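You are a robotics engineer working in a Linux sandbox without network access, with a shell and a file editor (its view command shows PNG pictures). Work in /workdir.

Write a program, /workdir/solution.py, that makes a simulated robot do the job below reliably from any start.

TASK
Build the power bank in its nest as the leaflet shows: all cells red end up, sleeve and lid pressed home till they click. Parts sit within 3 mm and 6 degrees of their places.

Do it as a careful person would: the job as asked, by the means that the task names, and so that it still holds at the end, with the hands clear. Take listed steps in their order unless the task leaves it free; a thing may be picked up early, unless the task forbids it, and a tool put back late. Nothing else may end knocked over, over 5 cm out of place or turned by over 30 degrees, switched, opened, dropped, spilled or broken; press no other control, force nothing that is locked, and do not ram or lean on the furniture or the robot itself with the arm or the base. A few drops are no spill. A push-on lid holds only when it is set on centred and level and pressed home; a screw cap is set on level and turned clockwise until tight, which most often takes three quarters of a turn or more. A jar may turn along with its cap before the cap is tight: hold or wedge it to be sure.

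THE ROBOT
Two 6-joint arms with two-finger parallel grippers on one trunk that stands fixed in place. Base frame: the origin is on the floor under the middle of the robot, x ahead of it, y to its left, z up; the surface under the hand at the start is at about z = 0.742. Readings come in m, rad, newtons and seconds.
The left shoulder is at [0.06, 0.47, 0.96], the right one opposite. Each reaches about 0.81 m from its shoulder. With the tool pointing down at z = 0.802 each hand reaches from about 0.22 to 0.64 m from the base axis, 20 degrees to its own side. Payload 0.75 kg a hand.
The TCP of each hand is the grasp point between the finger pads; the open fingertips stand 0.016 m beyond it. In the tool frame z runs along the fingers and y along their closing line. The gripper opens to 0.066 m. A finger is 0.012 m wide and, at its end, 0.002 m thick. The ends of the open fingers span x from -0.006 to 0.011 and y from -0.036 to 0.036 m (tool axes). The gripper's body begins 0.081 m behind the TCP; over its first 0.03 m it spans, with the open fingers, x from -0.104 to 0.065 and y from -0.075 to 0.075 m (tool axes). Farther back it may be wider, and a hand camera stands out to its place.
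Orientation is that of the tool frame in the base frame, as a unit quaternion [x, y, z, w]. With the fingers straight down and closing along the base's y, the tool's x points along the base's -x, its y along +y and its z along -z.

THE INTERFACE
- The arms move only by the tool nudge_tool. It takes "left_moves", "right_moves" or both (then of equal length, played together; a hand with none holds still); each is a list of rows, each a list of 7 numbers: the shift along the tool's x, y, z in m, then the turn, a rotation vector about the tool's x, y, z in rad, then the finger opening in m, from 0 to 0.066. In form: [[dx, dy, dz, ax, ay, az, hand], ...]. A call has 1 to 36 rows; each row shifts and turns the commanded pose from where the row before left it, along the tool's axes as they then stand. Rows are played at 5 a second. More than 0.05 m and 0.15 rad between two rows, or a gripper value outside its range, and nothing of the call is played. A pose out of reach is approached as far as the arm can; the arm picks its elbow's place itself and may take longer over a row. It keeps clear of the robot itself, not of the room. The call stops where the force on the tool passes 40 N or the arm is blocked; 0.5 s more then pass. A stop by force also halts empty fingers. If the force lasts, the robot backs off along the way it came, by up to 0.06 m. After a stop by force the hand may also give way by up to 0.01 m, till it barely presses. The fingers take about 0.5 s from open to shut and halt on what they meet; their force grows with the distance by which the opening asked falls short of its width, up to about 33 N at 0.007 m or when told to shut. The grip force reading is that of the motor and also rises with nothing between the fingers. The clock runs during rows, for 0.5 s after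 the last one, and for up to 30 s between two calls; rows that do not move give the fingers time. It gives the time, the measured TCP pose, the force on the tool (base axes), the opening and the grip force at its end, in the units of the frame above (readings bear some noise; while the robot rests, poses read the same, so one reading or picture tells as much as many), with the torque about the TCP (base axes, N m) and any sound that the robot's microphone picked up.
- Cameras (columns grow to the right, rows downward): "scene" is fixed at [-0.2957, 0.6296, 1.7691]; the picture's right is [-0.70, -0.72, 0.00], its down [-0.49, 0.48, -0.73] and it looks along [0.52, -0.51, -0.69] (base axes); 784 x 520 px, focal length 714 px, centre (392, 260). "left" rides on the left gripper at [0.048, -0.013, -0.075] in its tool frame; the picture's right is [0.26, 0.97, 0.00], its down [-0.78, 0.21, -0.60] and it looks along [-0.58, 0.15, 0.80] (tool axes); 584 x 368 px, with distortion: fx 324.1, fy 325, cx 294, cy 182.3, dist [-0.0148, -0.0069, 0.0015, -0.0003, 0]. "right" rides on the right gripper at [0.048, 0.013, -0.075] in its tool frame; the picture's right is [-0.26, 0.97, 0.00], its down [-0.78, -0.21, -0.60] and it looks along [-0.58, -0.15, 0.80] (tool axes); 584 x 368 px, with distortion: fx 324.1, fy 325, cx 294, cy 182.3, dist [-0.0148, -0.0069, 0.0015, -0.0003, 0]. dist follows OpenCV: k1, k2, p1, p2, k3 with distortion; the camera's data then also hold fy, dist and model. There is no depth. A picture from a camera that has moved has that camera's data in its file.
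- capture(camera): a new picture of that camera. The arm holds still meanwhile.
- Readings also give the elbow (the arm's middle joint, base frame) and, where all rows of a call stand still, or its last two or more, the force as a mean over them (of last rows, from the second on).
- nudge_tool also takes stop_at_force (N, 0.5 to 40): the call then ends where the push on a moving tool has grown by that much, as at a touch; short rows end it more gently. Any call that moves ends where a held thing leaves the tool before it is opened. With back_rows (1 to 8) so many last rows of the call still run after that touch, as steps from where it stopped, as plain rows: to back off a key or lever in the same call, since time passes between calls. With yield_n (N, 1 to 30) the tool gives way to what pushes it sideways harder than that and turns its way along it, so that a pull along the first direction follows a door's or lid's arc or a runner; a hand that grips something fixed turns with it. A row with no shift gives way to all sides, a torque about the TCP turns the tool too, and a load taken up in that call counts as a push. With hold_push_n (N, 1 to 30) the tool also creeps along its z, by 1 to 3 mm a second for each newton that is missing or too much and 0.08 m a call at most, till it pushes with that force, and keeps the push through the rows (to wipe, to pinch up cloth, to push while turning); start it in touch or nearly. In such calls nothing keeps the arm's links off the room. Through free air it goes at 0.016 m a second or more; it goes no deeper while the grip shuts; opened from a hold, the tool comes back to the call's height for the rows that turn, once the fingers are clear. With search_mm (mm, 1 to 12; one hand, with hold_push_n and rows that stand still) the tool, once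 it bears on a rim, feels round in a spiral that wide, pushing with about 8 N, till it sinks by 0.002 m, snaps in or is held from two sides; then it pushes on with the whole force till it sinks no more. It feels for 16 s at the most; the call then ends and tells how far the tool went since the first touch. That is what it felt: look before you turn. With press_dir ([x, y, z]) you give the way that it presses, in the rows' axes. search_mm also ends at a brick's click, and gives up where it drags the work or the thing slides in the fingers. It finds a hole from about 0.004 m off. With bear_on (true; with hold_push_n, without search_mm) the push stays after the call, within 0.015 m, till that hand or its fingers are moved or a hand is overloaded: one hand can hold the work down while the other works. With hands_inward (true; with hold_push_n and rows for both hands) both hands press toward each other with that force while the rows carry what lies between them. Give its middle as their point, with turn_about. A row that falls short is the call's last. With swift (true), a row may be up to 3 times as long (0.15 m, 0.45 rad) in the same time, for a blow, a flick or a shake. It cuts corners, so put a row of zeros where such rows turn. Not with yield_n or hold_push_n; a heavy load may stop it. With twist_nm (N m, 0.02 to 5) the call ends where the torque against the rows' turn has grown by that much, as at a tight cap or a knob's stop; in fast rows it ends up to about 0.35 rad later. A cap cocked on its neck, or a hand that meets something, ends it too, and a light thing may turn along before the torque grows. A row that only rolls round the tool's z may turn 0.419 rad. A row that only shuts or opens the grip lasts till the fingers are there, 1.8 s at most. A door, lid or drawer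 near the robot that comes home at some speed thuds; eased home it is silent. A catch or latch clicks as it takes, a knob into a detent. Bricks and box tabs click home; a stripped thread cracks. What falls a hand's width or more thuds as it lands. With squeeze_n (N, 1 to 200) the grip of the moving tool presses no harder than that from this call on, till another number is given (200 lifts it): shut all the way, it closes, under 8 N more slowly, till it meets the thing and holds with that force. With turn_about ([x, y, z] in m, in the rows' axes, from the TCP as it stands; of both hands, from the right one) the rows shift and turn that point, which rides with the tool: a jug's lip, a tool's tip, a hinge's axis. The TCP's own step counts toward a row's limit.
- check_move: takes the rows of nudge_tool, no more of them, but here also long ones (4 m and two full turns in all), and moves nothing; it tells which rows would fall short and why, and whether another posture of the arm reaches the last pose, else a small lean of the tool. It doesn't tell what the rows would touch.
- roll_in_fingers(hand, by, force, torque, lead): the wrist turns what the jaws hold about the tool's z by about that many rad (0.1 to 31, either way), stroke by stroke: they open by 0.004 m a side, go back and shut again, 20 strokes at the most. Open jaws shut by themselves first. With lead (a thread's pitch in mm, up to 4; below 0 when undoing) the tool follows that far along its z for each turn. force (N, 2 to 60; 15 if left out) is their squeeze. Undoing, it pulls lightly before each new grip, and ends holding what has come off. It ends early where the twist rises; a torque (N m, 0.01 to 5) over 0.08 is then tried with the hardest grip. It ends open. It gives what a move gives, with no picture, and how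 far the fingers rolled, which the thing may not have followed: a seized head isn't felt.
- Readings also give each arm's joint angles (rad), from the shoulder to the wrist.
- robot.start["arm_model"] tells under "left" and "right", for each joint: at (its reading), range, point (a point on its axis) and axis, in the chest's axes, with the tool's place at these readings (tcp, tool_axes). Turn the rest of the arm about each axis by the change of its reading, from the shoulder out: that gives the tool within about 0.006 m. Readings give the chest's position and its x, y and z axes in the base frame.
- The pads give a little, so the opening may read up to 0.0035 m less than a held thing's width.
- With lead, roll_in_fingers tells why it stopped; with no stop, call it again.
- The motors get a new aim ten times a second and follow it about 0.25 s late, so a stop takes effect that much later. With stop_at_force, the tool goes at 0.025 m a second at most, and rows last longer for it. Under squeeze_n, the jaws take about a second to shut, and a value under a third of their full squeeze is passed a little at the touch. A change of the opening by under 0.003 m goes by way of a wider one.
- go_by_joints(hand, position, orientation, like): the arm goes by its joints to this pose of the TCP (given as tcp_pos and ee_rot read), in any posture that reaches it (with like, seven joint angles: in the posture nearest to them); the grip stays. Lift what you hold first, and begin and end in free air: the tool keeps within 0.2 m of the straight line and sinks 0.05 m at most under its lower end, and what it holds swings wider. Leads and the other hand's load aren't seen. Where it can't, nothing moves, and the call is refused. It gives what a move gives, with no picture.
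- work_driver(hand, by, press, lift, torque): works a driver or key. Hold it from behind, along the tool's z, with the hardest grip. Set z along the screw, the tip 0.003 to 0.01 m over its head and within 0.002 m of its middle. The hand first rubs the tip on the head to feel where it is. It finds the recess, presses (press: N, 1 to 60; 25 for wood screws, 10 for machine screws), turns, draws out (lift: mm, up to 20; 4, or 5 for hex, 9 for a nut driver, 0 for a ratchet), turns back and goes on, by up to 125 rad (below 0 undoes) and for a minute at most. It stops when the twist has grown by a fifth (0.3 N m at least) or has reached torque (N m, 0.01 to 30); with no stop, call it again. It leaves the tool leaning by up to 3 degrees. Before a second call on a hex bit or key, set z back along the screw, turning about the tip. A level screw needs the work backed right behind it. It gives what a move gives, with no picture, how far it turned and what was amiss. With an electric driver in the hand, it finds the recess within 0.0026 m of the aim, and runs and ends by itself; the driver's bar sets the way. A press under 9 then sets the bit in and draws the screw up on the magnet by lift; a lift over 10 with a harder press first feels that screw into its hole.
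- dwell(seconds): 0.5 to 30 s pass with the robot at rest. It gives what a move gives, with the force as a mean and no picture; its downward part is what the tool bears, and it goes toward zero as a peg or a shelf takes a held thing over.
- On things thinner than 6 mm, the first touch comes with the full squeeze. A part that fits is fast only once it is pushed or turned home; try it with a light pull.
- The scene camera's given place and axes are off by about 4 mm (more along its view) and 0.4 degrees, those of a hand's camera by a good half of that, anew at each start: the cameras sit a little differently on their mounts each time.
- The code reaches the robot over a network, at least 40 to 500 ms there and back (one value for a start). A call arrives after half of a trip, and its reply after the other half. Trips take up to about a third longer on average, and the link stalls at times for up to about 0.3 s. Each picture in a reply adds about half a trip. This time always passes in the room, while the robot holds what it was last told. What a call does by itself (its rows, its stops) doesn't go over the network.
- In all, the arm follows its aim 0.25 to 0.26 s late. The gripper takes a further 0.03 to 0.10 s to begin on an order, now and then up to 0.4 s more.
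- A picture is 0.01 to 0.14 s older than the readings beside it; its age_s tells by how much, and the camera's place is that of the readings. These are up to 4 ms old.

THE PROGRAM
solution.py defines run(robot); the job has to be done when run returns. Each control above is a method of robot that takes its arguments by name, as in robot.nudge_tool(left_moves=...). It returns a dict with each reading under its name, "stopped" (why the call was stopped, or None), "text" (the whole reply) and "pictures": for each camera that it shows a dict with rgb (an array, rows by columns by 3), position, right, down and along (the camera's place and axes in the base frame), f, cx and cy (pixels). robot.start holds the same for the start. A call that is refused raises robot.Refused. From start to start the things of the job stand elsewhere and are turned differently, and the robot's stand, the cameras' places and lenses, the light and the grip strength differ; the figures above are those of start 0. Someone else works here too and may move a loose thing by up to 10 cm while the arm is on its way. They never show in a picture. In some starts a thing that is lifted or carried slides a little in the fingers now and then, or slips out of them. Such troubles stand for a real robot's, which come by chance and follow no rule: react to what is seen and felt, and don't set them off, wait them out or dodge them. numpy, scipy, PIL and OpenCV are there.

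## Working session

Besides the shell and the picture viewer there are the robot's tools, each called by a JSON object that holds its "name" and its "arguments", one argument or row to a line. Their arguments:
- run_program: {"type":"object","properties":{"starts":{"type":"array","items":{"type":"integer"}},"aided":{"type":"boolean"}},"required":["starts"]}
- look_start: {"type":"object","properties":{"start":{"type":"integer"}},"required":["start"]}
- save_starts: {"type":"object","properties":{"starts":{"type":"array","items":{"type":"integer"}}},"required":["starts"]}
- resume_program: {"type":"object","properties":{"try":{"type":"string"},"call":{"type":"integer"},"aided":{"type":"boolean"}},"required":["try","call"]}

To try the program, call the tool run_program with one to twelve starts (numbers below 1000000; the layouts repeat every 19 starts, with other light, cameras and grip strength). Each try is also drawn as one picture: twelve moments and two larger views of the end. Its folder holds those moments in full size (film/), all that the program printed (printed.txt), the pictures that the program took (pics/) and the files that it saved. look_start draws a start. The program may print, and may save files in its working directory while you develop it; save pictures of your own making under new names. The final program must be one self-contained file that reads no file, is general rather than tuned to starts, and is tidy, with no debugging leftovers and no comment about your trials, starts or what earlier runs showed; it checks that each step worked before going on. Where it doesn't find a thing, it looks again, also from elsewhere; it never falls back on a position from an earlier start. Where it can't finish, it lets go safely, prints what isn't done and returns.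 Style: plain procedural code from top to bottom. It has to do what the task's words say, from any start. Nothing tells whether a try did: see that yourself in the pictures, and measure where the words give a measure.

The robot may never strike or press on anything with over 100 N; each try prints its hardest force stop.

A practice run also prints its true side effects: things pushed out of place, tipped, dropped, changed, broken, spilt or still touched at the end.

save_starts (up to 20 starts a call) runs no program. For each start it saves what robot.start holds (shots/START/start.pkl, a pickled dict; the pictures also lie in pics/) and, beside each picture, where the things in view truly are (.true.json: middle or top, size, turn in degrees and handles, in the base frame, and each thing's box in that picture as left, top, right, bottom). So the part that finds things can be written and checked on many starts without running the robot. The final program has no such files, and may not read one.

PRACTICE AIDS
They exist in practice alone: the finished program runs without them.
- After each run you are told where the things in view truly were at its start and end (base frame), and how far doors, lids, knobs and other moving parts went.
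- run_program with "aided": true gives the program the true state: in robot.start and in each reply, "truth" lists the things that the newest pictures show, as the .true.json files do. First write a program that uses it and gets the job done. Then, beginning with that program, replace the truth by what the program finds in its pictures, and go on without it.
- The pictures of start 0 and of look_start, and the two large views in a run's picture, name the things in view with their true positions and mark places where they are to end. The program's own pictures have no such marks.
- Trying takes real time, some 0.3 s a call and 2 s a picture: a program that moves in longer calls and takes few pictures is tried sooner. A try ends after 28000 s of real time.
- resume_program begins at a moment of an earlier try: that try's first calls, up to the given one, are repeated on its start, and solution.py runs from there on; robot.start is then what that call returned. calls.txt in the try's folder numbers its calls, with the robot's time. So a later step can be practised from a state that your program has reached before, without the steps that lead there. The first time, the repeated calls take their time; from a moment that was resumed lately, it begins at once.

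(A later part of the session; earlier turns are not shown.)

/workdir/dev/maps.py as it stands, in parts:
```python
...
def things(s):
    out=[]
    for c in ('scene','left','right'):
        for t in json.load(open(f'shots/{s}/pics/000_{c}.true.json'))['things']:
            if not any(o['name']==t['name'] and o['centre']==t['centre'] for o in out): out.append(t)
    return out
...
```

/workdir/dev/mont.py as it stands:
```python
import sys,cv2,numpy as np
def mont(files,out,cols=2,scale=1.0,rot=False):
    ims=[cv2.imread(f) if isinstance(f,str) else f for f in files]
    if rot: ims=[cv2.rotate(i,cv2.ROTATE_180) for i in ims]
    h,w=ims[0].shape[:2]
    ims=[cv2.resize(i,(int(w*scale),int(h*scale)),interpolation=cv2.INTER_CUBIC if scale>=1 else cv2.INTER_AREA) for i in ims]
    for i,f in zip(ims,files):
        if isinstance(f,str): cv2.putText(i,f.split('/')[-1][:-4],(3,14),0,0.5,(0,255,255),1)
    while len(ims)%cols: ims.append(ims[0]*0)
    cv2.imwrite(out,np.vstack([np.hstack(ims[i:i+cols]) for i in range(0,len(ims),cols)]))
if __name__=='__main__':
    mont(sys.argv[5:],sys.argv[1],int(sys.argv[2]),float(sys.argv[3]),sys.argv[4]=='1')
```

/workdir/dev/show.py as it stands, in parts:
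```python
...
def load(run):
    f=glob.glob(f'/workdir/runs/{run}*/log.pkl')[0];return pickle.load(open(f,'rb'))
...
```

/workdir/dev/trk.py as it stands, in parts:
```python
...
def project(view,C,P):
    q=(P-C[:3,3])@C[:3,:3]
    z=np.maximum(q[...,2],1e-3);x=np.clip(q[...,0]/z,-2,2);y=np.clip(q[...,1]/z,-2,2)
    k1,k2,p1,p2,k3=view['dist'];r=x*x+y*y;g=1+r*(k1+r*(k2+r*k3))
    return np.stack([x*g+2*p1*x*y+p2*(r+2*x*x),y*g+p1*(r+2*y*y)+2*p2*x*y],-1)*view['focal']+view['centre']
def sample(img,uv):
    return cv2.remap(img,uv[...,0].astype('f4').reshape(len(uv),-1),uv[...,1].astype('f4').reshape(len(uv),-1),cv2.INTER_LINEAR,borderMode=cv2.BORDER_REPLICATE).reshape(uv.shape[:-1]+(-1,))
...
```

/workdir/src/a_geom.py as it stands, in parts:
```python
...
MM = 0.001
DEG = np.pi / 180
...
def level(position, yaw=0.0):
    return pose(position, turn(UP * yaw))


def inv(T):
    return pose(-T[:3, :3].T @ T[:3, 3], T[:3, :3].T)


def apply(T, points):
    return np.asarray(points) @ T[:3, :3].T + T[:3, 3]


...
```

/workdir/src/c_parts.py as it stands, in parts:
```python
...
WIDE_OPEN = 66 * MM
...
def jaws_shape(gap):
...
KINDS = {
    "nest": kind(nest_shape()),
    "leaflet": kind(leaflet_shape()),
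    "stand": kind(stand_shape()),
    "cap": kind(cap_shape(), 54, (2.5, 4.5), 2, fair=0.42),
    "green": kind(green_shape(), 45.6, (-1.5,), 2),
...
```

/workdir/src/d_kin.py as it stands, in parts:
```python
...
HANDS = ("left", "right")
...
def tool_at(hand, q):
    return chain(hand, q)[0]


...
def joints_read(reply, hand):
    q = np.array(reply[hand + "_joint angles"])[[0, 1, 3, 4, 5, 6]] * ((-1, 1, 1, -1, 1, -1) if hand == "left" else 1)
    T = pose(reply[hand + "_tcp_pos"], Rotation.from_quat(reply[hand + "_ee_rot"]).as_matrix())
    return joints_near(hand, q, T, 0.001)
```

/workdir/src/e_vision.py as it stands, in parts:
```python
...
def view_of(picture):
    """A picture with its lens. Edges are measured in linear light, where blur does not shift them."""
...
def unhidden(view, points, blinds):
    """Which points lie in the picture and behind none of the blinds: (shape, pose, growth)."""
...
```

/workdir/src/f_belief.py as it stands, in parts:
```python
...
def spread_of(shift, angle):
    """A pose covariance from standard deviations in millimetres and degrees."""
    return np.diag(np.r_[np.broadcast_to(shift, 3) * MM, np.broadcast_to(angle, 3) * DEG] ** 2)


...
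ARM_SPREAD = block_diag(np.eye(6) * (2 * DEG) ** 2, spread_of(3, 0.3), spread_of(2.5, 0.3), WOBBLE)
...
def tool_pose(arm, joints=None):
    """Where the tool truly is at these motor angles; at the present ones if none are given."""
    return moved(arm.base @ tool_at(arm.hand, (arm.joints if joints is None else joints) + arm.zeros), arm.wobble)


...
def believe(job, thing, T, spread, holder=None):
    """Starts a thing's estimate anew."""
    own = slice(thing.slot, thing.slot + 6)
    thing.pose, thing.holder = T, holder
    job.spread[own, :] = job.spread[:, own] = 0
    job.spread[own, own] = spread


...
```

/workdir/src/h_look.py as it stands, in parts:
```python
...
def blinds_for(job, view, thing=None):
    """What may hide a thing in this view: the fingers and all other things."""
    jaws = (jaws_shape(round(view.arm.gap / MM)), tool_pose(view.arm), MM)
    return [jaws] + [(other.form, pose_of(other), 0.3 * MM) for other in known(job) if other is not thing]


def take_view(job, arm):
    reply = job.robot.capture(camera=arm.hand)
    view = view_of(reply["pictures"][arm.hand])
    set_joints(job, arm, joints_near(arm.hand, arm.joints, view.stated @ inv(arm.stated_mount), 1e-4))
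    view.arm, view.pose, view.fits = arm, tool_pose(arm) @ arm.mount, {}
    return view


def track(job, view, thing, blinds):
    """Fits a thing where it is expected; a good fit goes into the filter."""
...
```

View /workdir/v/a.png

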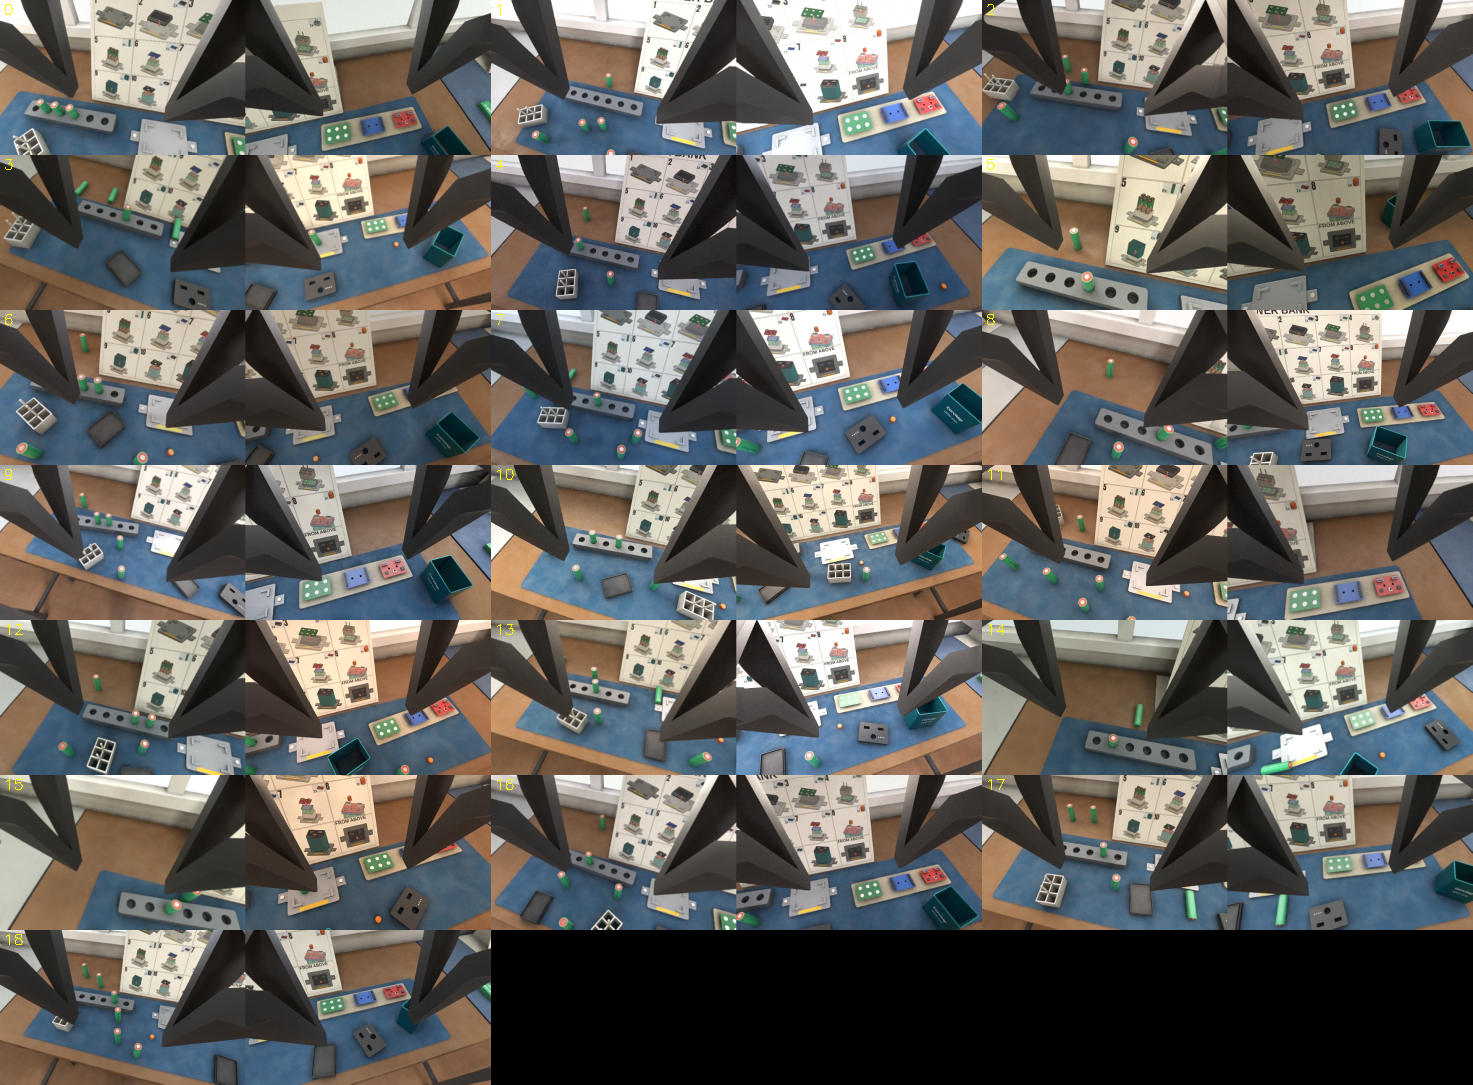

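```bash
cd /workdir; cat > dev/col.py <<'E'
import sys
sys.path.insert(0,'/workdir/dev')
from lib import *
from maps import things as truth_things
NAMES={'bottom cap':'cap','green contact board':'green','cell cage':'cage','cell':'cell','blue contact board':'blue','red control board':'red','power button':'button','sleeve':'sleeve','port lid':'lid','cell stand':'stand','leaflet':'leaflet'}
def fakejob(s,with_truth=True):
    st=pickle.load(open(f'/workdir/shots/{s}/start.pkl','rb'));job=Record(arms={},things=[],clicks=0)
    for i,h in enumerate(HANDS):
        q=joints_read(st,h);M=inv(tool_at(h,q))@view_of(st['pictures'][h]).stated
        job.arms[h]=Record(hand=h,slot=24*i,joints=q,zeros=np.zeros(6),mount=M,stated_mount=M,base=np.eye(4),wobble=np.zeros(6),aim=q,aim_known=False,opening=WIDE_OPEN,gap=WIDE_OPEN)
    job.robot=Record(capture=lambda camera:st)
    items=[]
    for t in truth_things(s) if with_truth else ():
        if t['name'] in NAMES and not(t['name']=='cell' and t['foot_top_z'][1]<.79):
            n=NAMES[t['name']];items.append((n,level([*t['centre'][:2],t['foot_top_z'][0]+(.0013 if n=='blue' else 0)],t['yaw']*DEG),spread_of((1,1,.5),(.3,.3,1 if n not in('cell','button') else 0.01))))
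    job.spread=block_diag(ARM_SPREAD,ARM_SPREAD,np.zeros((6*len(items),)*2))
    for n,T,S in items:
        th=Record(name=n+str(len(job.things)),kind=n,pose=None,holder=None,slot=48+6*len(job.things),**vars(KINDS[n]));job.things.append(th);believe(job,th,T,S)
    return job
if __name__=='__main__':
  D=[]
  for s in range(19):
    job=fakejob(s)
    for arm in job.arms.values():
        v=take_view(job,arm);track(job,v,Record(name='jaws',form=jaws_shape(66),pose=np.eye(4),holder=arm,slot=None,fair=.6),[]);got={}
        for k in ('stand','green','red','blue','cage','sleeve','lid','cap','cell','button','leaflet'):
            for t in job.things:
                if t.kind==k:
                    t.fair=.7;f=track(job,v,t,blinds_for(job,v,t))
                    if f and f.support>.6 and f.shown>.3: got[t.name]=t
        S={}
        def grab(k,P,bl):
            ok=unhidden(v,P,bl)
            if ok.any(): S.setdefault(k,[]).append(sample(v.rgb,project(v,P[ok])[None])[0])
        for t in got.values():
            c=t.cloud;mid=t.form['middle'];c=mid+(c-mid)*(.8 if t.kind!='sleeve' else 1)
            if t.kind=='cell':
                c=c[c[:,2]<.05];grab('ring',apply(t.pose,np.array([[np.cos(a)*.006,np.sin(a)*.006,.0645] for a in range(6)])),blinds_for(job,v,t))
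            grab(t.kind,apply(t.pose,c),blinds_for(job,v,t))
        g=np.array([(x,y,.742) for x in np.arange(.3,.44,.01) for y in np.arange(-.35,.3,.01)]);grab('mat',g,[(f,T,.01) for f,T,_ in blinds_for(job,v)])
        g=np.array([(x,y,.742) for x in np.arange(.6,.66,.01) for y in np.arange(-.5,.4,.01)]);grab('table',g,[(f,T,.01) for f,T,_ in blinds_for(job,v)])
        P=apply(tool_pose(arm),np.array([(x,k*(33+.3*(16-z)*.5),z) for k in (1,-1) for z in range(-45,0,2) for x in (-2,2,6,10)])*MM);grab('jaws',P,[])
        D.append((s,arm.hand,{k:np.vstack(x) for k,x in S.items()},v.rgb))
  pickle.dump(D,open('/workdir/dev/col.pkl','wb'))
E
time python dev/col.py; cat > dev/col2.py <<'E'
import pickle,numpy as np,cv2
D=pickle.load(open('/workdir/dev/col.pkl','rb'))
lin=lambda c:((c+.5)/256)**2.2
def hsv(c): return cv2.cvtColor((c/255).astype('f4')[None],cv2.COLOR_RGB2HSV)[0]
np.set_printoptions(precision=2,suppress=True,linewidth=200)
for mode in ('none','jaws'):
    print(mode);A={}
    for s,h,S,rgb in D:
        g=np.ones(3)
        if mode=='jaws': j=np.median(S['jaws']/S['jaws'].mean(1,keepdims=True),axis=0);g=1/j
        for k,c in S.items():
            H=hsv(c*g);H[:,0]=(H[:,0]+60)%360-60;A.setdefault(k,[]).append(np.median(H,axis=0))
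    for k,a in A.items():
        a=np.array(a);print('%-8s'%k,len(a),*[np.percentile(a[:,i],[0,10,50,90,100]).round(0 if i==0 else 2) for i in range(3)])
E
python dev/col2.py
```

```text
none
stand    20 [  0.  30. 172. 223. 240.] [0.01 0.03 0.05 0.1  0.19] [0.41 0.44 0.5  0.64 0.67]
cage     15 [  9.  32.  37.  55. 200.] [0.05 0.05 0.12 0.16 0.19] [0.3  0.3  0.48 0.56 0.58]
ring     24 [ 3.  6.  9. 14. 17.] [0.25 0.33 0.5  0.59 0.7 ] [0.72 0.76 0.9  0.95 0.97]
cell     25 [120. 135. 146. 154. 161.] [0.44 0.51 0.55 0.61 0.63] [0.4  0.43 0.48 0.54 0.63]
mat      37 [ 28. 202. 207. 210. 213.] [0.2  0.36 0.43 0.48 0.53] [0.33 0.38 0.45 0.6  0.65]
jaws     38 [  0.  18.  29.  46. 220.] [0.04 0.06 0.13 0.21 0.32] [0.14 0.15 0.2  0.24 0.3 ]
green    20 [107. 116. 134. 143. 148.] [0.13 0.24 0.36 0.42 0.54] [0.46 0.49 0.6  0.78 0.99]
red      12 [-2. -1.  2.  4.  5.] [0.36 0.38 0.57 0.65 0.72] [0.59 0.6  0.69 0.92 0.93]
blue     16 [217. 221. 223. 225. 226.] [0.18 0.32 0.53 0.58 0.64] [0.54 0.58 0.69 0.91 0.99]
sleeve   15 [181. 186. 190. 195. 201.] [0.63 0.64 0.7  0.85 0.86] [0.17 0.18 0.22 0.3  0.35]
leaflet  17 [33. 35. 45. 53. 69.] [0.   0.05 0.13 0.18 0.19] [0.6  0.75 0.86 0.99 1.  ]
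table    34 [ 22.  25.  29.  37. 180.] [0.03 0.09 0.4  0.5  0.54] [0.28 0.42 0.54 0.75 0.95]
lid      14 [ 15.  21.  60. 236. 270.] [0.02 0.03 0.05 0.13 0.21] [0.27 0.27 0.34 0.45 0.55]
button   14 [22. 23. 27. 30. 32.] [0.41 0.45 0.59 0.74 0.78] [0.57 0.67 0.93 0.96 0.96]
cap      15 [-30.  -4.  30. 250. 270.] [0.02 0.02 0.04 0.11 0.14] [0.25 0.29 0.32 0.53 0.56]
jaws
stand    20 [207. 209. 212. 214. 215.] [0.1  0.12 0.15 0.16 0.19] [0.44 0.46 0.52 0.67 0.69]
cage     15 [ 71. 101. 123. 189. 195.] [0.03 0.03 0.04 0.06 0.07] [0.29 0.29 0.47 0.54 0.57]
ring     24 [-0.  2.  5.  7. 11.] [0.12 0.2  0.44 0.54 0.58] [0.69 0.72 0.82 0.87 0.91]
cell     25 [144. 148. 153. 158. 159.] [0.45 0.56 0.58 0.63 0.66] [0.41 0.43 0.47 0.54 0.64]
mat      37 [ 28. 209. 210. 211. 212.] [0.29 0.41 0.49 0.52 0.53] [0.36 0.41 0.49 0.62 0.67]
jaws     38 [ 96. 106. 126. 142. 148.] [0.02 0.03 0.04 0.07 0.12] [0.14 0.15 0.19 0.23 0.29]
green    20 [142. 145. 147. 151. 153.] [0.19 0.26 0.41 0.45 0.58] [0.45 0.5  0.6  0.78 1.01]
red      12 [-3. -3. -1. -0.  0.] [0.33 0.35 0.54 0.58 0.65] [0.56 0.57 0.64 0.9  0.91]
blue     16 [218. 221. 222. 223. 225.] [0.25 0.35 0.58 0.62 0.72] [0.58 0.61 0.76 0.92 1.03]
sleeve   15 [189. 191. 194. 198. 199.] [0.67 0.69 0.76 0.87 0.87] [0.19 0.2  0.23 0.31 0.36]
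leaflet  17 [ 67.  78. 152. 178. 204.] [0.02 0.02 0.04 0.06 0.08] [0.56 0.72 0.82 0.97 1.01]
table    34 [ 26.  27.  29. 162. 183.] [0.03 0.04 0.33 0.4  0.43] [0.26 0.4  0.5  0.72 0.85]
lid      14 [208. 209. 213. 216. 218.] [0.07 0.08 0.11 0.12 0.14] [0.26 0.27 0.35 0.47 0.57]
button   14 [24. 25. 28. 35. 37.] [0.27 0.38 0.54 0.68 0.71] [0.58 0.6  0.83 0.92 0.94]
cap      15 [206. 209. 214. 217. 217.] [0.07 0.07 0.09 0.1  0.11] [0.25 0.3  0.33 0.53 0.57]
real	0m10.274s
user	0m19.852s
sys	0m0.222s
```

```bash
cd /workdir; ls; ls src dev runs; wc -l src/*.py; cat src/a_geom.py src/b_shape.py
```

```text
dev
pics
runs
shots
solution.py
src
start0
v
dev:
an10.py
an5.py
an6.py
an8.py
an9.py
base.py
bench.py
cal0_left.pkl
cal0_right.pkl
ck.py
col.pkl
col.py
col2.py
e1.py
e10.py
e2.py
e3.py
e4.py
e5.py
e6.py
e7.py
e8.py
e9.py
fit2_blue.pkl
fit2_cage.pkl
fit2_cap.pkl
fit2_cell.pkl
fit2_green.pkl
fit2_lid.pkl
fit2_nest.pkl
fit2_red.pkl
fit2_sleeve.pkl
fit_blue.pkl
fit_cage.pkl
fit_cap.pkl
fit_cell.pkl
fit_green.pkl
fit_lid.pkl
fit_nest.pkl
fit_red.pkl
fit_sleeve.pkl
fitfinger.py
fitmodels.py
gam.py
grip.py
h1.py
jl.py
job0.pkl
joint.py
kin.py
lib.py
log4.pkl
log5.pkl
maps.py
mk.sh
mont.py
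nests.pkl
nests.py
refit.py
refit2.py
refit3.py
refit4.py
show.py
spec.py
state.py
t_ekf.py
trk.py
truth0.py

runs:
002_start6
003_start0
004_start0
005_start0
006_start0
006_start19
006_start38
007_start2
007_start9
008_start2
009_start2
010_start0
011_start13
011_start18
011_start9
012_start13
012_start18
013_start18
014_start13
014_start18
015_start13
015_start18
016_start0
017_start0
018_start0
019_start0
020_start0

src:
a_geom.py
b_shape.py
c_parts.py
d_kin.py
e_vision.py
f_belief.py
g_motion.py
h_look.py
i_room.py
j_plan.py
k_handle.py
   81 src/a_geom.py
  140 src/b_shape.py
  171 src/c_parts.py
   68 src/d_kin.py
  188 src/e_vision.py
  118 src/f_belief.py
  110 src/g_motion.py
   42 src/h_look.py
  100 src/i_room.py
  116 src/j_plan.py
  151 src/k_handle.py
 1285 total
import itertools
from functools import lru_cache
from types import SimpleNamespace as Record

import cv2
import numpy as np
from scipy.linalg import block_diag
from scipy.spatial import ConvexHull
from scipy.spatial.transform import Rotation

# ----------------------------------------------------------------------------
# Geometry. Poses are 4 x 4 matrices in the base frame, lengths are in metres.
# ----------------------------------------------------------------------------

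MM = 0.001
DEG = np.pi / 180
UP = np.array([0.0, 0.0, 1.0])


def unit(v):
    v = np.asarray(v, float)
    return v / np.maximum(np.linalg.norm(v, axis=-1, keepdims=True), 1e-12)


def turn(rotvec):
    return cv2.Rodrigues(np.asarray(rotvec, float))[0]


def rotvec_of(R):
    return Rotation.from_matrix(R).as_rotvec()


def pose(position=(0, 0, 0), R=np.eye(3)):
    T = np.eye(4)
    T[:3, :3], T[:3, 3] = R, position
    return T


def level(position, yaw=0.0):
    return pose(position, turn(UP * yaw))


def inv(T):
    return pose(-T[:3, :3].T @ T[:3, 3], T[:3, :3].T)


def apply(T, points):
    return np.asarray(points) @ T[:3, :3].T + T[:3, 3]


def moved(T, step):
    """T shifted by step[:3] and turned about its own origin by step[3:], in base axes."""
    step = np.r_[step, 0, 0, 0][:6]
    return pose(T[:3, 3] + step[:3], turn(step[3:]) @ T[:3, :3])


def raised(T, height):
    """Takes one pose or a stack of them."""
    T = np.array(T)
    T[..., 2, 3] += height
    return T


def step_between(A, B):
    return np.r_[B[:3, 3] - A[:3, 3], rotvec_of(B[:3, :3] @ A[:3, :3].T)]


def yaw_of(T):
    return np.arctan2(T[1, 0], T[0, 0])


def tilt_of(T):
    return np.arccos(np.clip(T[2, 2], -1, 1))


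def wrap(angle):
    return (angle + np.pi) % (2 * np.pi) - np.pi


def size(v):
    return float(np.linalg.norm(v))
# ----------------------------------------------------------------------------
# Shapes. A shape is a list of pieces, given in millimetres: edges that show in
# a picture, and convex solids that hide what lies behind them. The origin is
# the middle of the underside, and x runs along the long side.
# ----------------------------------------------------------------------------

BRIGHTER, DARKER, EITHER = 1, -1, 0
CORNERS = ((1, 1), (-1, 1), (-1, -1), (1, -1))


def rim(x, y, length, width, radius, z, inside=EITHER, weight=1.0):
    """The level outline of a rounded rectangle; `inside` tells how it looks against the outside."""
    hx, hy = length / 2 - radius, width / 2 - radius
    points, normals = [], []
    for k, (sx, sy) in enumerate(CORNERS):
        corner = np.array([x + sx * hx, y + sy * hy])
        if radius > 1.4:
            n = int(radius * 0.6 + 1.5)
            for a in (k + (np.arange(n) + 0.5) / n) * np.pi / 2:
                normals.append(np.array([np.cos(a), np.sin(a)]))
                points.append(corner + radius * normals[-1])
        side = np.array([x, y]) + np.array(CORNERS[(k + 1) % 4]) * (hx, hy) - corner
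        normal = np.array([-np.sin(k * np.pi / 2), np.cos(k * np.pi / 2)])
        n = int(size(side) / 2.3 + 0.3)
        for s in (np.arange(n) + 0.8) / (n + 0.6):
            normals.append(normal)
            points.append(corner + radius * normal + s * side)
    P, N = np.array(points), np.array(normals)
    one = np.ones(len(P))
    return [("edges", np.c_[P * MM, z * MM * one, -N[:, 1], N[:, 0], 0 * one, -N, 0 * one,
                            inside * one, weight * one])]


def ring(x, y, diameter, z, inside=EITHER, weight=1.0):
    return rim(x, y, diameter, diameter, diameter / 2, z, inside, weight)


def hull(corners):
    """The convex solid spanned by some corners: its planes, and the corners themselves."""
    corners = np.array(corners) * MM
    planes = np.unique(ConvexHull(corners).equations.round(6), axis=0)
    return [("solid", (planes * (1, 1, 1, -1), corners))]


def solid(x, y, length, width, radius, z0, z1):
    """An upright prism over a rounded rectangle."""
    n = 0 if radius <= 0 else 4 if 2 * radius >= width else 1
    corners = [(x + sx * (length / 2 - radius) + radius * np.cos(a),
                y + sy * (width / 2 - radius) + radius * np.sin(a), z)
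               for k, (sx, sy) in enumerate(CORNERS) for z in (z0, z1)
               for a in (k + np.linspace(0, 1, n + 1)) * np.pi / 2]
    return hull(np.unique(np.round(corners, 6), axis=0))


def line(start, end, inward, inside=EITHER, weight=1.0):
    start, end = np.array(start, float), np.array(end, float)
    n = int(size(end - start) / 2.3 + 1)
    rows = np.tile(np.r_[start, unit(end - start), unit(inward), inside, weight], (n, 1))
    rows[:, :3] = (start + np.outer((np.arange(n) + 0.8) / (n + 0.6), end - start)) * MM
    return [("edges", rows)]


def walls(length, width, thickness, z0, z1, radius=0.0):
    """Four walls, by their outer size."""
    pieces = []
    for s in (1, -1):
        pieces += solid(s * (length - thickness) / 2, 0, thickness, width - radius, 0, z0, z1)
        pieces += solid(0, s * (width - thickness) / 2, length - radius, thickness, 0, z0, z1)
    return pieces


def flanks(x, y, length, width, radius, z0, z1, inside=EITHER, weight=1.0):
    """The two upright outlines of a prism, which depend on where it is seen from."""
    return [("flanks", np.r_[np.array([x, y, length, width, radius, z0, z1]) * MM, inside, weight])]


def cloud_on(form):
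    """Points that cover the faces of a shape's solids."""
    pitch, points = max(4 * MM, form["radius"] / 30), [form["corners"]]
    for corners in form["solids"]:
        for a, b, c in corners[ConvexHull(corners).simplices]:
            n = int(max(size(b - a), size(c - a), size(c - b)) / pitch) + 1
            i, j = np.triu_indices(n + 1)
            points.append(a + np.outer(i / n, b - a) + np.outer(1 - j / n, c - a))
    points = np.vstack(points)
    return points[np.unique(np.floor(points / pitch), axis=0, return_index=True)[1]]


def shape(pieces):
    """Gathers pieces into arrays. An edge row is: point, tangent, inward, inside, weight."""
    of = {kind: [data for k, data in pieces if k == kind] for kind in ("edges", "solid", "flanks")}
    solids = [corners for _, corners in of["solid"]]
    corners = np.vstack(solids)
    middle = (corners.min(axis=0) + corners.max(axis=0)) / 2
    return {"edges": np.vstack(of["edges"] or [np.zeros((0, 11))]), "flanks": of["flanks"],
            "planes": np.vstack([planes for planes, _ in of["solid"]]),
            "first": np.cumsum([0] + [len(planes) for planes, _ in of["solid"][:-1]]),
            "solids": solids, "corners": corners, "low": corners.min(axis=0), "high": corners.max(axis=0),
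            "middle": middle, "radius": np.linalg.norm(corners - middle, axis=1).max()}


def edges_seen_from(form, eye):
    """A shape's edge rows together with its flanks as they stand for an eye in the shape's frame."""
    rows = [form["edges"]]
    for x, y, length, width, radius, z0, z1, inside, weight in form["flanks"]:
        centres = (x, y) + np.array(CORNERS) * (length / 2 - radius, width / 2 - radius) - eye[:2]
        away = np.linalg.norm(centres, axis=1)
        ahead = np.arctan2(y - eye[1], x - eye[0])
        n = int((z1 - z0) / (2.3 * MM) + 0.3)
        if size((x, y) - eye[:2]) < 0.55 * np.hypot(length, width) or n == 0:
            continue
        for side in (1, -1):
            bearing = wrap(np.arctan2(centres[:, 1], centres[:, 0]) - ahead)
            bearing += side * np.arcsin(np.minimum(radius / away, 1))
            k = np.argmax(side * bearing)
            normal = side * np.array([-np.sin(ahead + bearing[k]), np.cos(ahead + bearing[k])])
            row = np.r_[eye[:2] + centres[k] + radius * normal, 0, UP, -normal, 0, inside, weight]
            rows.append(np.tile(row, (n, 1)))
            rows[-1][:, 2] = z0 + (z1 - z0) * (np.arange(n) + 0.8) / (n + 0.6)
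    return np.vstack(rows)


def hidden(form, T, eye, points, grow=-0.08 * MM):
    """Which points the shape at T hides from the eye."""
    planes, first = form["planes"], form["first"]
    normals = planes[:, :3] @ T[:3, :3].T
    room = planes[:, 3] + grow - normals @ (eye - T[:3, 3])
    speed = (points - eye) @ normals.T
    at = room / np.where(np.abs(speed) < 1e-12, 1e-12, speed)
    enters = np.maximum.reduceat(np.where(speed < 0, at, 0), first, axis=1)
    leaves = np.minimum.reduceat(np.where(speed >= 0, at, 1), first, axis=1)
    return (np.maximum(enters, 0) < np.minimum(leaves, 1)).any(axis=1)


def distance_to(form, T, points, most=30 * MM):
    """About how near the points come to the shape at T; negative if one lies inside."""
    local = apply(inv(T), points)
    near = local[((local > form["low"] - most) & (local < form["high"] + most)).all(axis=1)]
    outside = near @ form["planes"][:, :3].T - form["planes"][:, 3]
    return np.maximum.reduceat(outside, form["first"], axis=1).min(initial=most)
```

```bash
cd /workdir; cat src/c_parts.py src/d_kin.py
```

```text
# ----------------------------------------------------------------------------
# The kit, the things around it and the gripper, as shapes.
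# ----------------------------------------------------------------------------

TABLE = 0.742
SIDES = (1, -1)
POCKETS = [(x, y) for x in (-22, 0, 22) for y in (-11, 11)]
SWITCH = (0, -11.5)
TIP = np.array([3.6, 0, 16.0]) * MM
TIP_HALF_WIDTH = 4.9 * MM
WIDE_OPEN = 66 * MM


def block(x, y, length, width, radius, z0, z1, inside=EITHER, weight=1.0):
    return solid(x, y, length, width, radius, z0, z1) + rim(x, y, length, width, radius, z1, inside, weight)


def cylinder(diameter, height, weight=1.0):
    radius = diameter / 2
    return (block(0, 0, diameter, diameter, radius, 0, height, EITHER, weight) + ring(0, 0, diameter, 0)
            + flanks(0, 0, diameter, diameter, radius, 0, height))


def nest_shape():
    """The nest's origin is the middle of its plate's top; the yellow stripe lies toward -y."""
    pieces = block(0, 0, 110, 92, 5, -6.5, -0.9, BRIGHTER) + rim(0, -40.35, 60.6, 8.3, 0, 0)
    for k in SIDES:
        pieces += solid(k * 66, 0, 22, 23.5, 0, -6.5, -3.7) + solid(k * 68, 0, 9, 9, 4.5, -3.7, -1)
        pieces += line((k * 77, -11, -3.7), (k * 77, 11, -3.7), (-k, 0, 0), BRIGHTER)
        for m in SIDES:
            pieces += line((k * 57, m * 11.75, -3.7), (k * 76, m * 11.75, -3.7), (0, -m, 0), BRIGHTER)
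            pieces += block(k * 41.8, m * 23.65, 4.75, 18.8, 0, 0, 3.2, BRIGHTER, 0.5)
            pieces += block(k * 30.7, m * 30.55, 14.7, 4.75, 0, 0, 3.2, BRIGHTER, 0.5)
    return shape(pieces)


def cap_shape():
    return shape(block(0, 0, 76, 54, 3.5, 0, 7) + rim(0, 0, 76, 54, 3.5, 0, EITHER, 0.5)
                 + rim(0, 0, 72.3, 50.2, 2.2, 13) + rim(0, 0, 69.4, 47.5, 0, 13, DARKER)
                 + rim(0, 0, 69.4, 47.5, 0, 7, BRIGHTER, 0.5) + walls(72.3, 50.2, 1.4, 7, 13, 1))


def green_shape():
    pieces = block(0, 0, 67.5, 45.6, 2.2, 0, 1.6)
    for x, y in POCKETS:
        pieces += ring(x, y, 9.5, 2.46, BRIGHTER)
    return shape(pieces)


def cage_shape():
    pieces = (rim(0, 0, 68, 46, 2.5, 36, BRIGHTER) + rim(0, 0, 68, 46, 2.5, 0, BRIGHTER, 0.3)
              + flanks(0, 0, 68, 46, 2.5, 0, 36, BRIGHTER) + walls(68, 46, 2.3, 0, 36, 2)
              + solid(0, 0, 66, 2.6, 0, 0, 36))
    for x, y in POCKETS:
        pieces += rim(x, y, 19.35, 19.35, 0, 36, DARKER)
    for k in SIDES:
        pieces += solid(k * 11, 0, 2.6, 44, 0, 0, 36) + block(k * 11, 0, 4, 4, 2, 36, 79.5, BRIGHTER)
        pieces += flanks(k * 11, 0, 4, 4, 2, 36, 79, EITHER, 0.7)
    return shape(pieces)


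def cell_shape():
    return shape(cylinder(18.3, 63.6, 0.5) + block(0, 0, 15.65, 15.65, 7.825, 63.6, 64.5, EITHER, 2)
                 + ring(0, 0, 8, 65))


def blue_shape():
    pieces = block(0, 0, 66, 44, 2.3, 0, 1.6)
    for k in SIDES:
        pieces += ring(k * 11, 0, 5.6, 1.6, DARKER, 2) + block(k * 27, 0, 4.9, 36, 0, 1.6, 6.7)
        pieces += rim(k * 27, 0, 4.9, 36, 0, 1.6, DARKER, 0.5)
    return shape(pieces)


def red_shape():
    pieces = (block(0, 0, 66, 44, 2.3, 0, 1.6) + block(-22, -11, 9.5, 9.5, 0, 1.6, 2.4)
              + block(22, -11, 9, 9, 0, 1.6, 5.7) + block(*SWITCH, 7.9, 7.9, 0, 1.6, 3.65, BRIGHTER)
              + block(*SWITCH, 4.8, 4.8, 2.4, 3.65, 7.35, DARKER))
    for k in SIDES:
        pieces += ring(k * 11, 0, 5.55, 1.6, DARKER, 2) + block(k * 19, 12, 14.7, 7.25, 0, 1.6, 10.1, BRIGHTER)
    return shape(pieces)


def button_shape():
    return shape(cylinder(12, 10) + block(0, 0, 9.9, 9.9, 4.95, 10, 11.5))


def sleeve_shape():
    return shape(rim(0, 0, 76, 53.9, 4.2, 79.4, BRIGHTER) + rim(0, 0, 72.75, 50.7, 2.7, 79.4, DARKER)
                 + rim(0, 0, 76, 53.9, 4.2, 0, EITHER, 0.7) + flanks(0, 0, 76, 53.9, 4.2, 0, 79.4)
                 + walls(76, 54, 1.6, 0, 79.4, 3))


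def lid_shape():
    pieces = block(0, 0, 76, 54, 4.3, 4, 13) + solid(0, 0, 72, 50, 2, 0, 4) + ring(*SWITCH, 14.5, 13, DARKER)
    for k in SIDES:
        pieces += rim(k * 19, 12, 15.25, 7.8, 0, 13, DARKER)
    for k in range(4):
        pieces += ring(14.2 + 4.57 * k, -12, 2.9, 13, BRIGHTER)
    return shape(pieces)


def stand_shape():
    pieces = block(0, 0, 250, 44, 5, 0, 23)
    for k in range(6):
        pieces += ring(40 * k - 100, 0, 20, 23, DARKER)
    return shape(pieces)


def leaflet_shape():
    """A tent card whose printed face looks toward -y."""
    pieces = hull([(k * 210, y, z) for k in SIDES for y, z in ((-96, 0), (96, 0), (0, 265))])
    pieces += line((-210, -96.2, 0), (210, -96.2, 0), (0, 0.3, 1), BRIGHTER)
    for k in SIDES:
        pieces += line((k * 210, -96.2, 0), (k * 210, -0.2, 265), (-k, 0, 0))
    form = shape(pieces)
    form["edges"] = form["edges"][::3]
    return form


def finger_solids(side, gap):
    """A finger's blade and its root, in the tool frame; `gap` is the opening in millimetres."""
    blade = [(-1.3, 0, 16), (8.5, 0, 16), (-1.3, 2.2, 16), (8.5, 2.2, 16), (-26, 6.4, -50), (22, 6.4, -50),
             (-22, 27, -50), (22, 27, -50), (-16, 21.5, -30), (17.8, 21.5, -30)]
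    root = [(x, y, z) for x, z in ((-26, -50), (-22, -78), (22, -78), (31, -56), (31, -46), (20, -34))
            for y in (6.4, 28)]
    return [piece for part in (blade, root) for piece in hull([(x, side * (y + gap / 2), z) for x, y, z in part])]


@lru_cache(64)
def jaws_shape(gap):
    pieces = []
    for k in SIDES:
        y = k * gap / 2
        pieces += finger_solids(k, gap)
        pieces += line((-1.3, y - k * 0.1, 16), (-14.05, y + k * 3.35, -20), (0.3, k, 0), DARKER)
        pieces += line((8.52, y + k * 2.2, 16), (14.85, y + k * 15.25, -15), (-1, 0, -0.3), DARKER)
        pieces += line((-0.3, y - k * 0.1, 16), (7.5, y - k * 0.1, 16), (0, k, -1), DARKER, 2)
    return shape(pieces)


def hand_shape():
    """The gripper without its fingers: rail, camera, front bracket and wrist."""
    return shape(solid(-3, 0, 68, 152, 0, -108, -75) + solid(48, 0, 38, 50, 0, -100, -67)
                 + solid(-82, 0, 74, 52, 0, -145, -94) + solid(-12, 0, 76, 76, 0, -215, -105))


HAND = hand_shape()


def kind(form, width=0, tips=(), folds=1, fair=0.6):
    """`width` is gripped with the fingertips at one of the heights `tips`. The thing looks the same
    after 1 / `folds` of a turn, and a fit to it counts when it has a support of `fair`."""
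    return Record(form=form, cloud=cloud_on(form), width=width * MM, tips=np.array(tips) * MM, folds=folds, fair=fair)


ROUND = 24
KINDS = {
    "nest": kind(nest_shape()),
    "leaflet": kind(leaflet_shape()),
    "stand": kind(stand_shape()),
    "cap": kind(cap_shape(), 54, (2.5, 4.5), 2, fair=0.42),
    "green": kind(green_shape(), 45.6, (-1.5,), 2),
    "cage": kind(cage_shape(), 46, (18,), 2),
    "cell": kind(cell_shape(), 18.3, (52, 44, 34), ROUND, fair=0.5),
    "blue": kind(blue_shape(), 44, (-3,), 2),
    "red": kind(red_shape(), 44, (-2.5,)),
    "button": kind(button_shape(), 12, (4,), ROUND, fair=0.5),
    "sleeve": kind(sleeve_shape(), 54, (55, 35), 2),
    "lid": kind(lid_shape(), 54, (5.5,), fair=0.5),
}
# ----------------------------------------------------------------------------
# Kinematics. Joints: waist, shoulder, elbow, forearm roll, wrist bend, wrist roll.
# ----------------------------------------------------------------------------

HANDS = ("left", "right")
SHOULDER = {"left": np.array([0.06, 0.47, 0.96]), "right": np.array([0.06, -0.47, 0.96])}
UPPER_ARM, FOREARM, WRIST_TO_TCP, ELBOW_CRANK = 0.30594, 0.3, 0.1997, 0.1974
LOWEST = np.array([-3.054, -1.815, 0.1974, -3.054, -1.832, -3.054])
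HIGHEST = np.array([3.054, 1.2217, 3.106, 3.054, 2.199, 3.054])


def about_y(a):
    return np.array([[np.cos(a), 0, np.sin(a)], [0, 1, 0], [-np.sin(a), 0, np.cos(a)]])


def about_z(a):
    return np.array([[np.cos(a), -np.sin(a), 0], [np.sin(a), np.cos(a), 0], [0, 0, 1]])


def chain(hand, q):
    """The tool's pose, and each joint's axis with a point on it."""
    waist = about_z(q[0])
    elbow = SHOULDER[hand] + waist @ about_y(q[1] + ELBOW_CRANK) @ UP * UPPER_ARM
    forearm = waist @ about_y(q[1] + q[2])
    wrist = elbow + forearm[:, 2] * FOREARM
    bent = forearm @ about_z(q[3]) @ about_y(q[4])
    tool = pose(wrist + bent[:, 2] * WRIST_TO_TCP, bent @ about_z(q[5]))
    axes = np.array([UP, waist[:, 1], waist[:, 1], forearm[:, 2], bent[:, 1], bent[:, 2]])
    return tool, axes, np.array([SHOULDER[hand], SHOULDER[hand], elbow, wrist, wrist, wrist])


def tool_at(hand, q):
    return chain(hand, q)[0]


def jacobian(hand, q):
    tool, axes, points = chain(hand, q)
    return tool, np.c_[np.cross(axes, tool[:3, 3] - points), axes].T


def joints_for(hand, T):
    """The joint angles for a tool pose or a stack of poses, elbow up; NaN where it is too far away."""
    x, y, z = np.moveaxis(T[..., :3, 3] - T[..., :3, 2] * WRIST_TO_TCP - SHOULDER[hand], -1, 0)
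    bend = (x * x + y * y + z * z - UPPER_ARM ** 2 - FOREARM ** 2) / (2 * UPPER_ARM * FOREARM)
    bend = np.where(np.abs(bend) <= 1, np.arccos(np.clip(bend, -1, 1)), np.nan)
    lean = np.arctan2(np.hypot(x, y), z) - np.arctan2(FOREARM * np.sin(bend), UPPER_ARM + FOREARM * np.cos(bend))
    waist, pitch = np.arctan2(y, x), lean + bend
    cw, sw, cp, sp = np.cos(waist), np.sin(waist), np.cos(pitch), np.sin(pitch)
    forearm = np.array([[cw * cp, sw * cp, -sp], [-sw, cw, 0 * cw], [cw * sp, sw * sp, cp]])
    R = np.einsum("ij...,...jk->ik...", forearm, T[..., :3, :3])
    return np.stack([waist, lean - ELBOW_CRANK, bend + ELBOW_CRANK, np.arctan2(R[1, 2], R[0, 2]),
                     np.arccos(np.clip(R[2, 2], -1, 1)), np.arctan2(R[2, 1], -R[2, 0])], axis=-1)


def joints_near(hand, q, T, angle_error):
    """Sharpens coarse joint angles by a reading of the tool's pose."""
    weight = np.repeat([1 / (0.05 * MM), 1 / angle_error], 3)
    for _ in range(2):
        tool, J = jacobian(hand, q)
        q = q + np.linalg.lstsq(np.r_[J * weight[:, None], np.eye(6) / 0.001],
                                np.r_[step_between(tool, T) * weight, np.zeros(6)], rcond=None)[0]
    return q


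def joints_read(reply, hand):
    q = np.array(reply[hand + "_joint angles"])[[0, 1, 3, 4, 5, 6]] * ((-1, 1, 1, -1, 1, -1) if hand == "left" else 1)
    T = pose(reply[hand + "_tcp_pos"], Rotation.from_quat(reply[hand + "_ee_rot"]).as_matrix())
    return joints_near(hand, q, T, 0.001)
```

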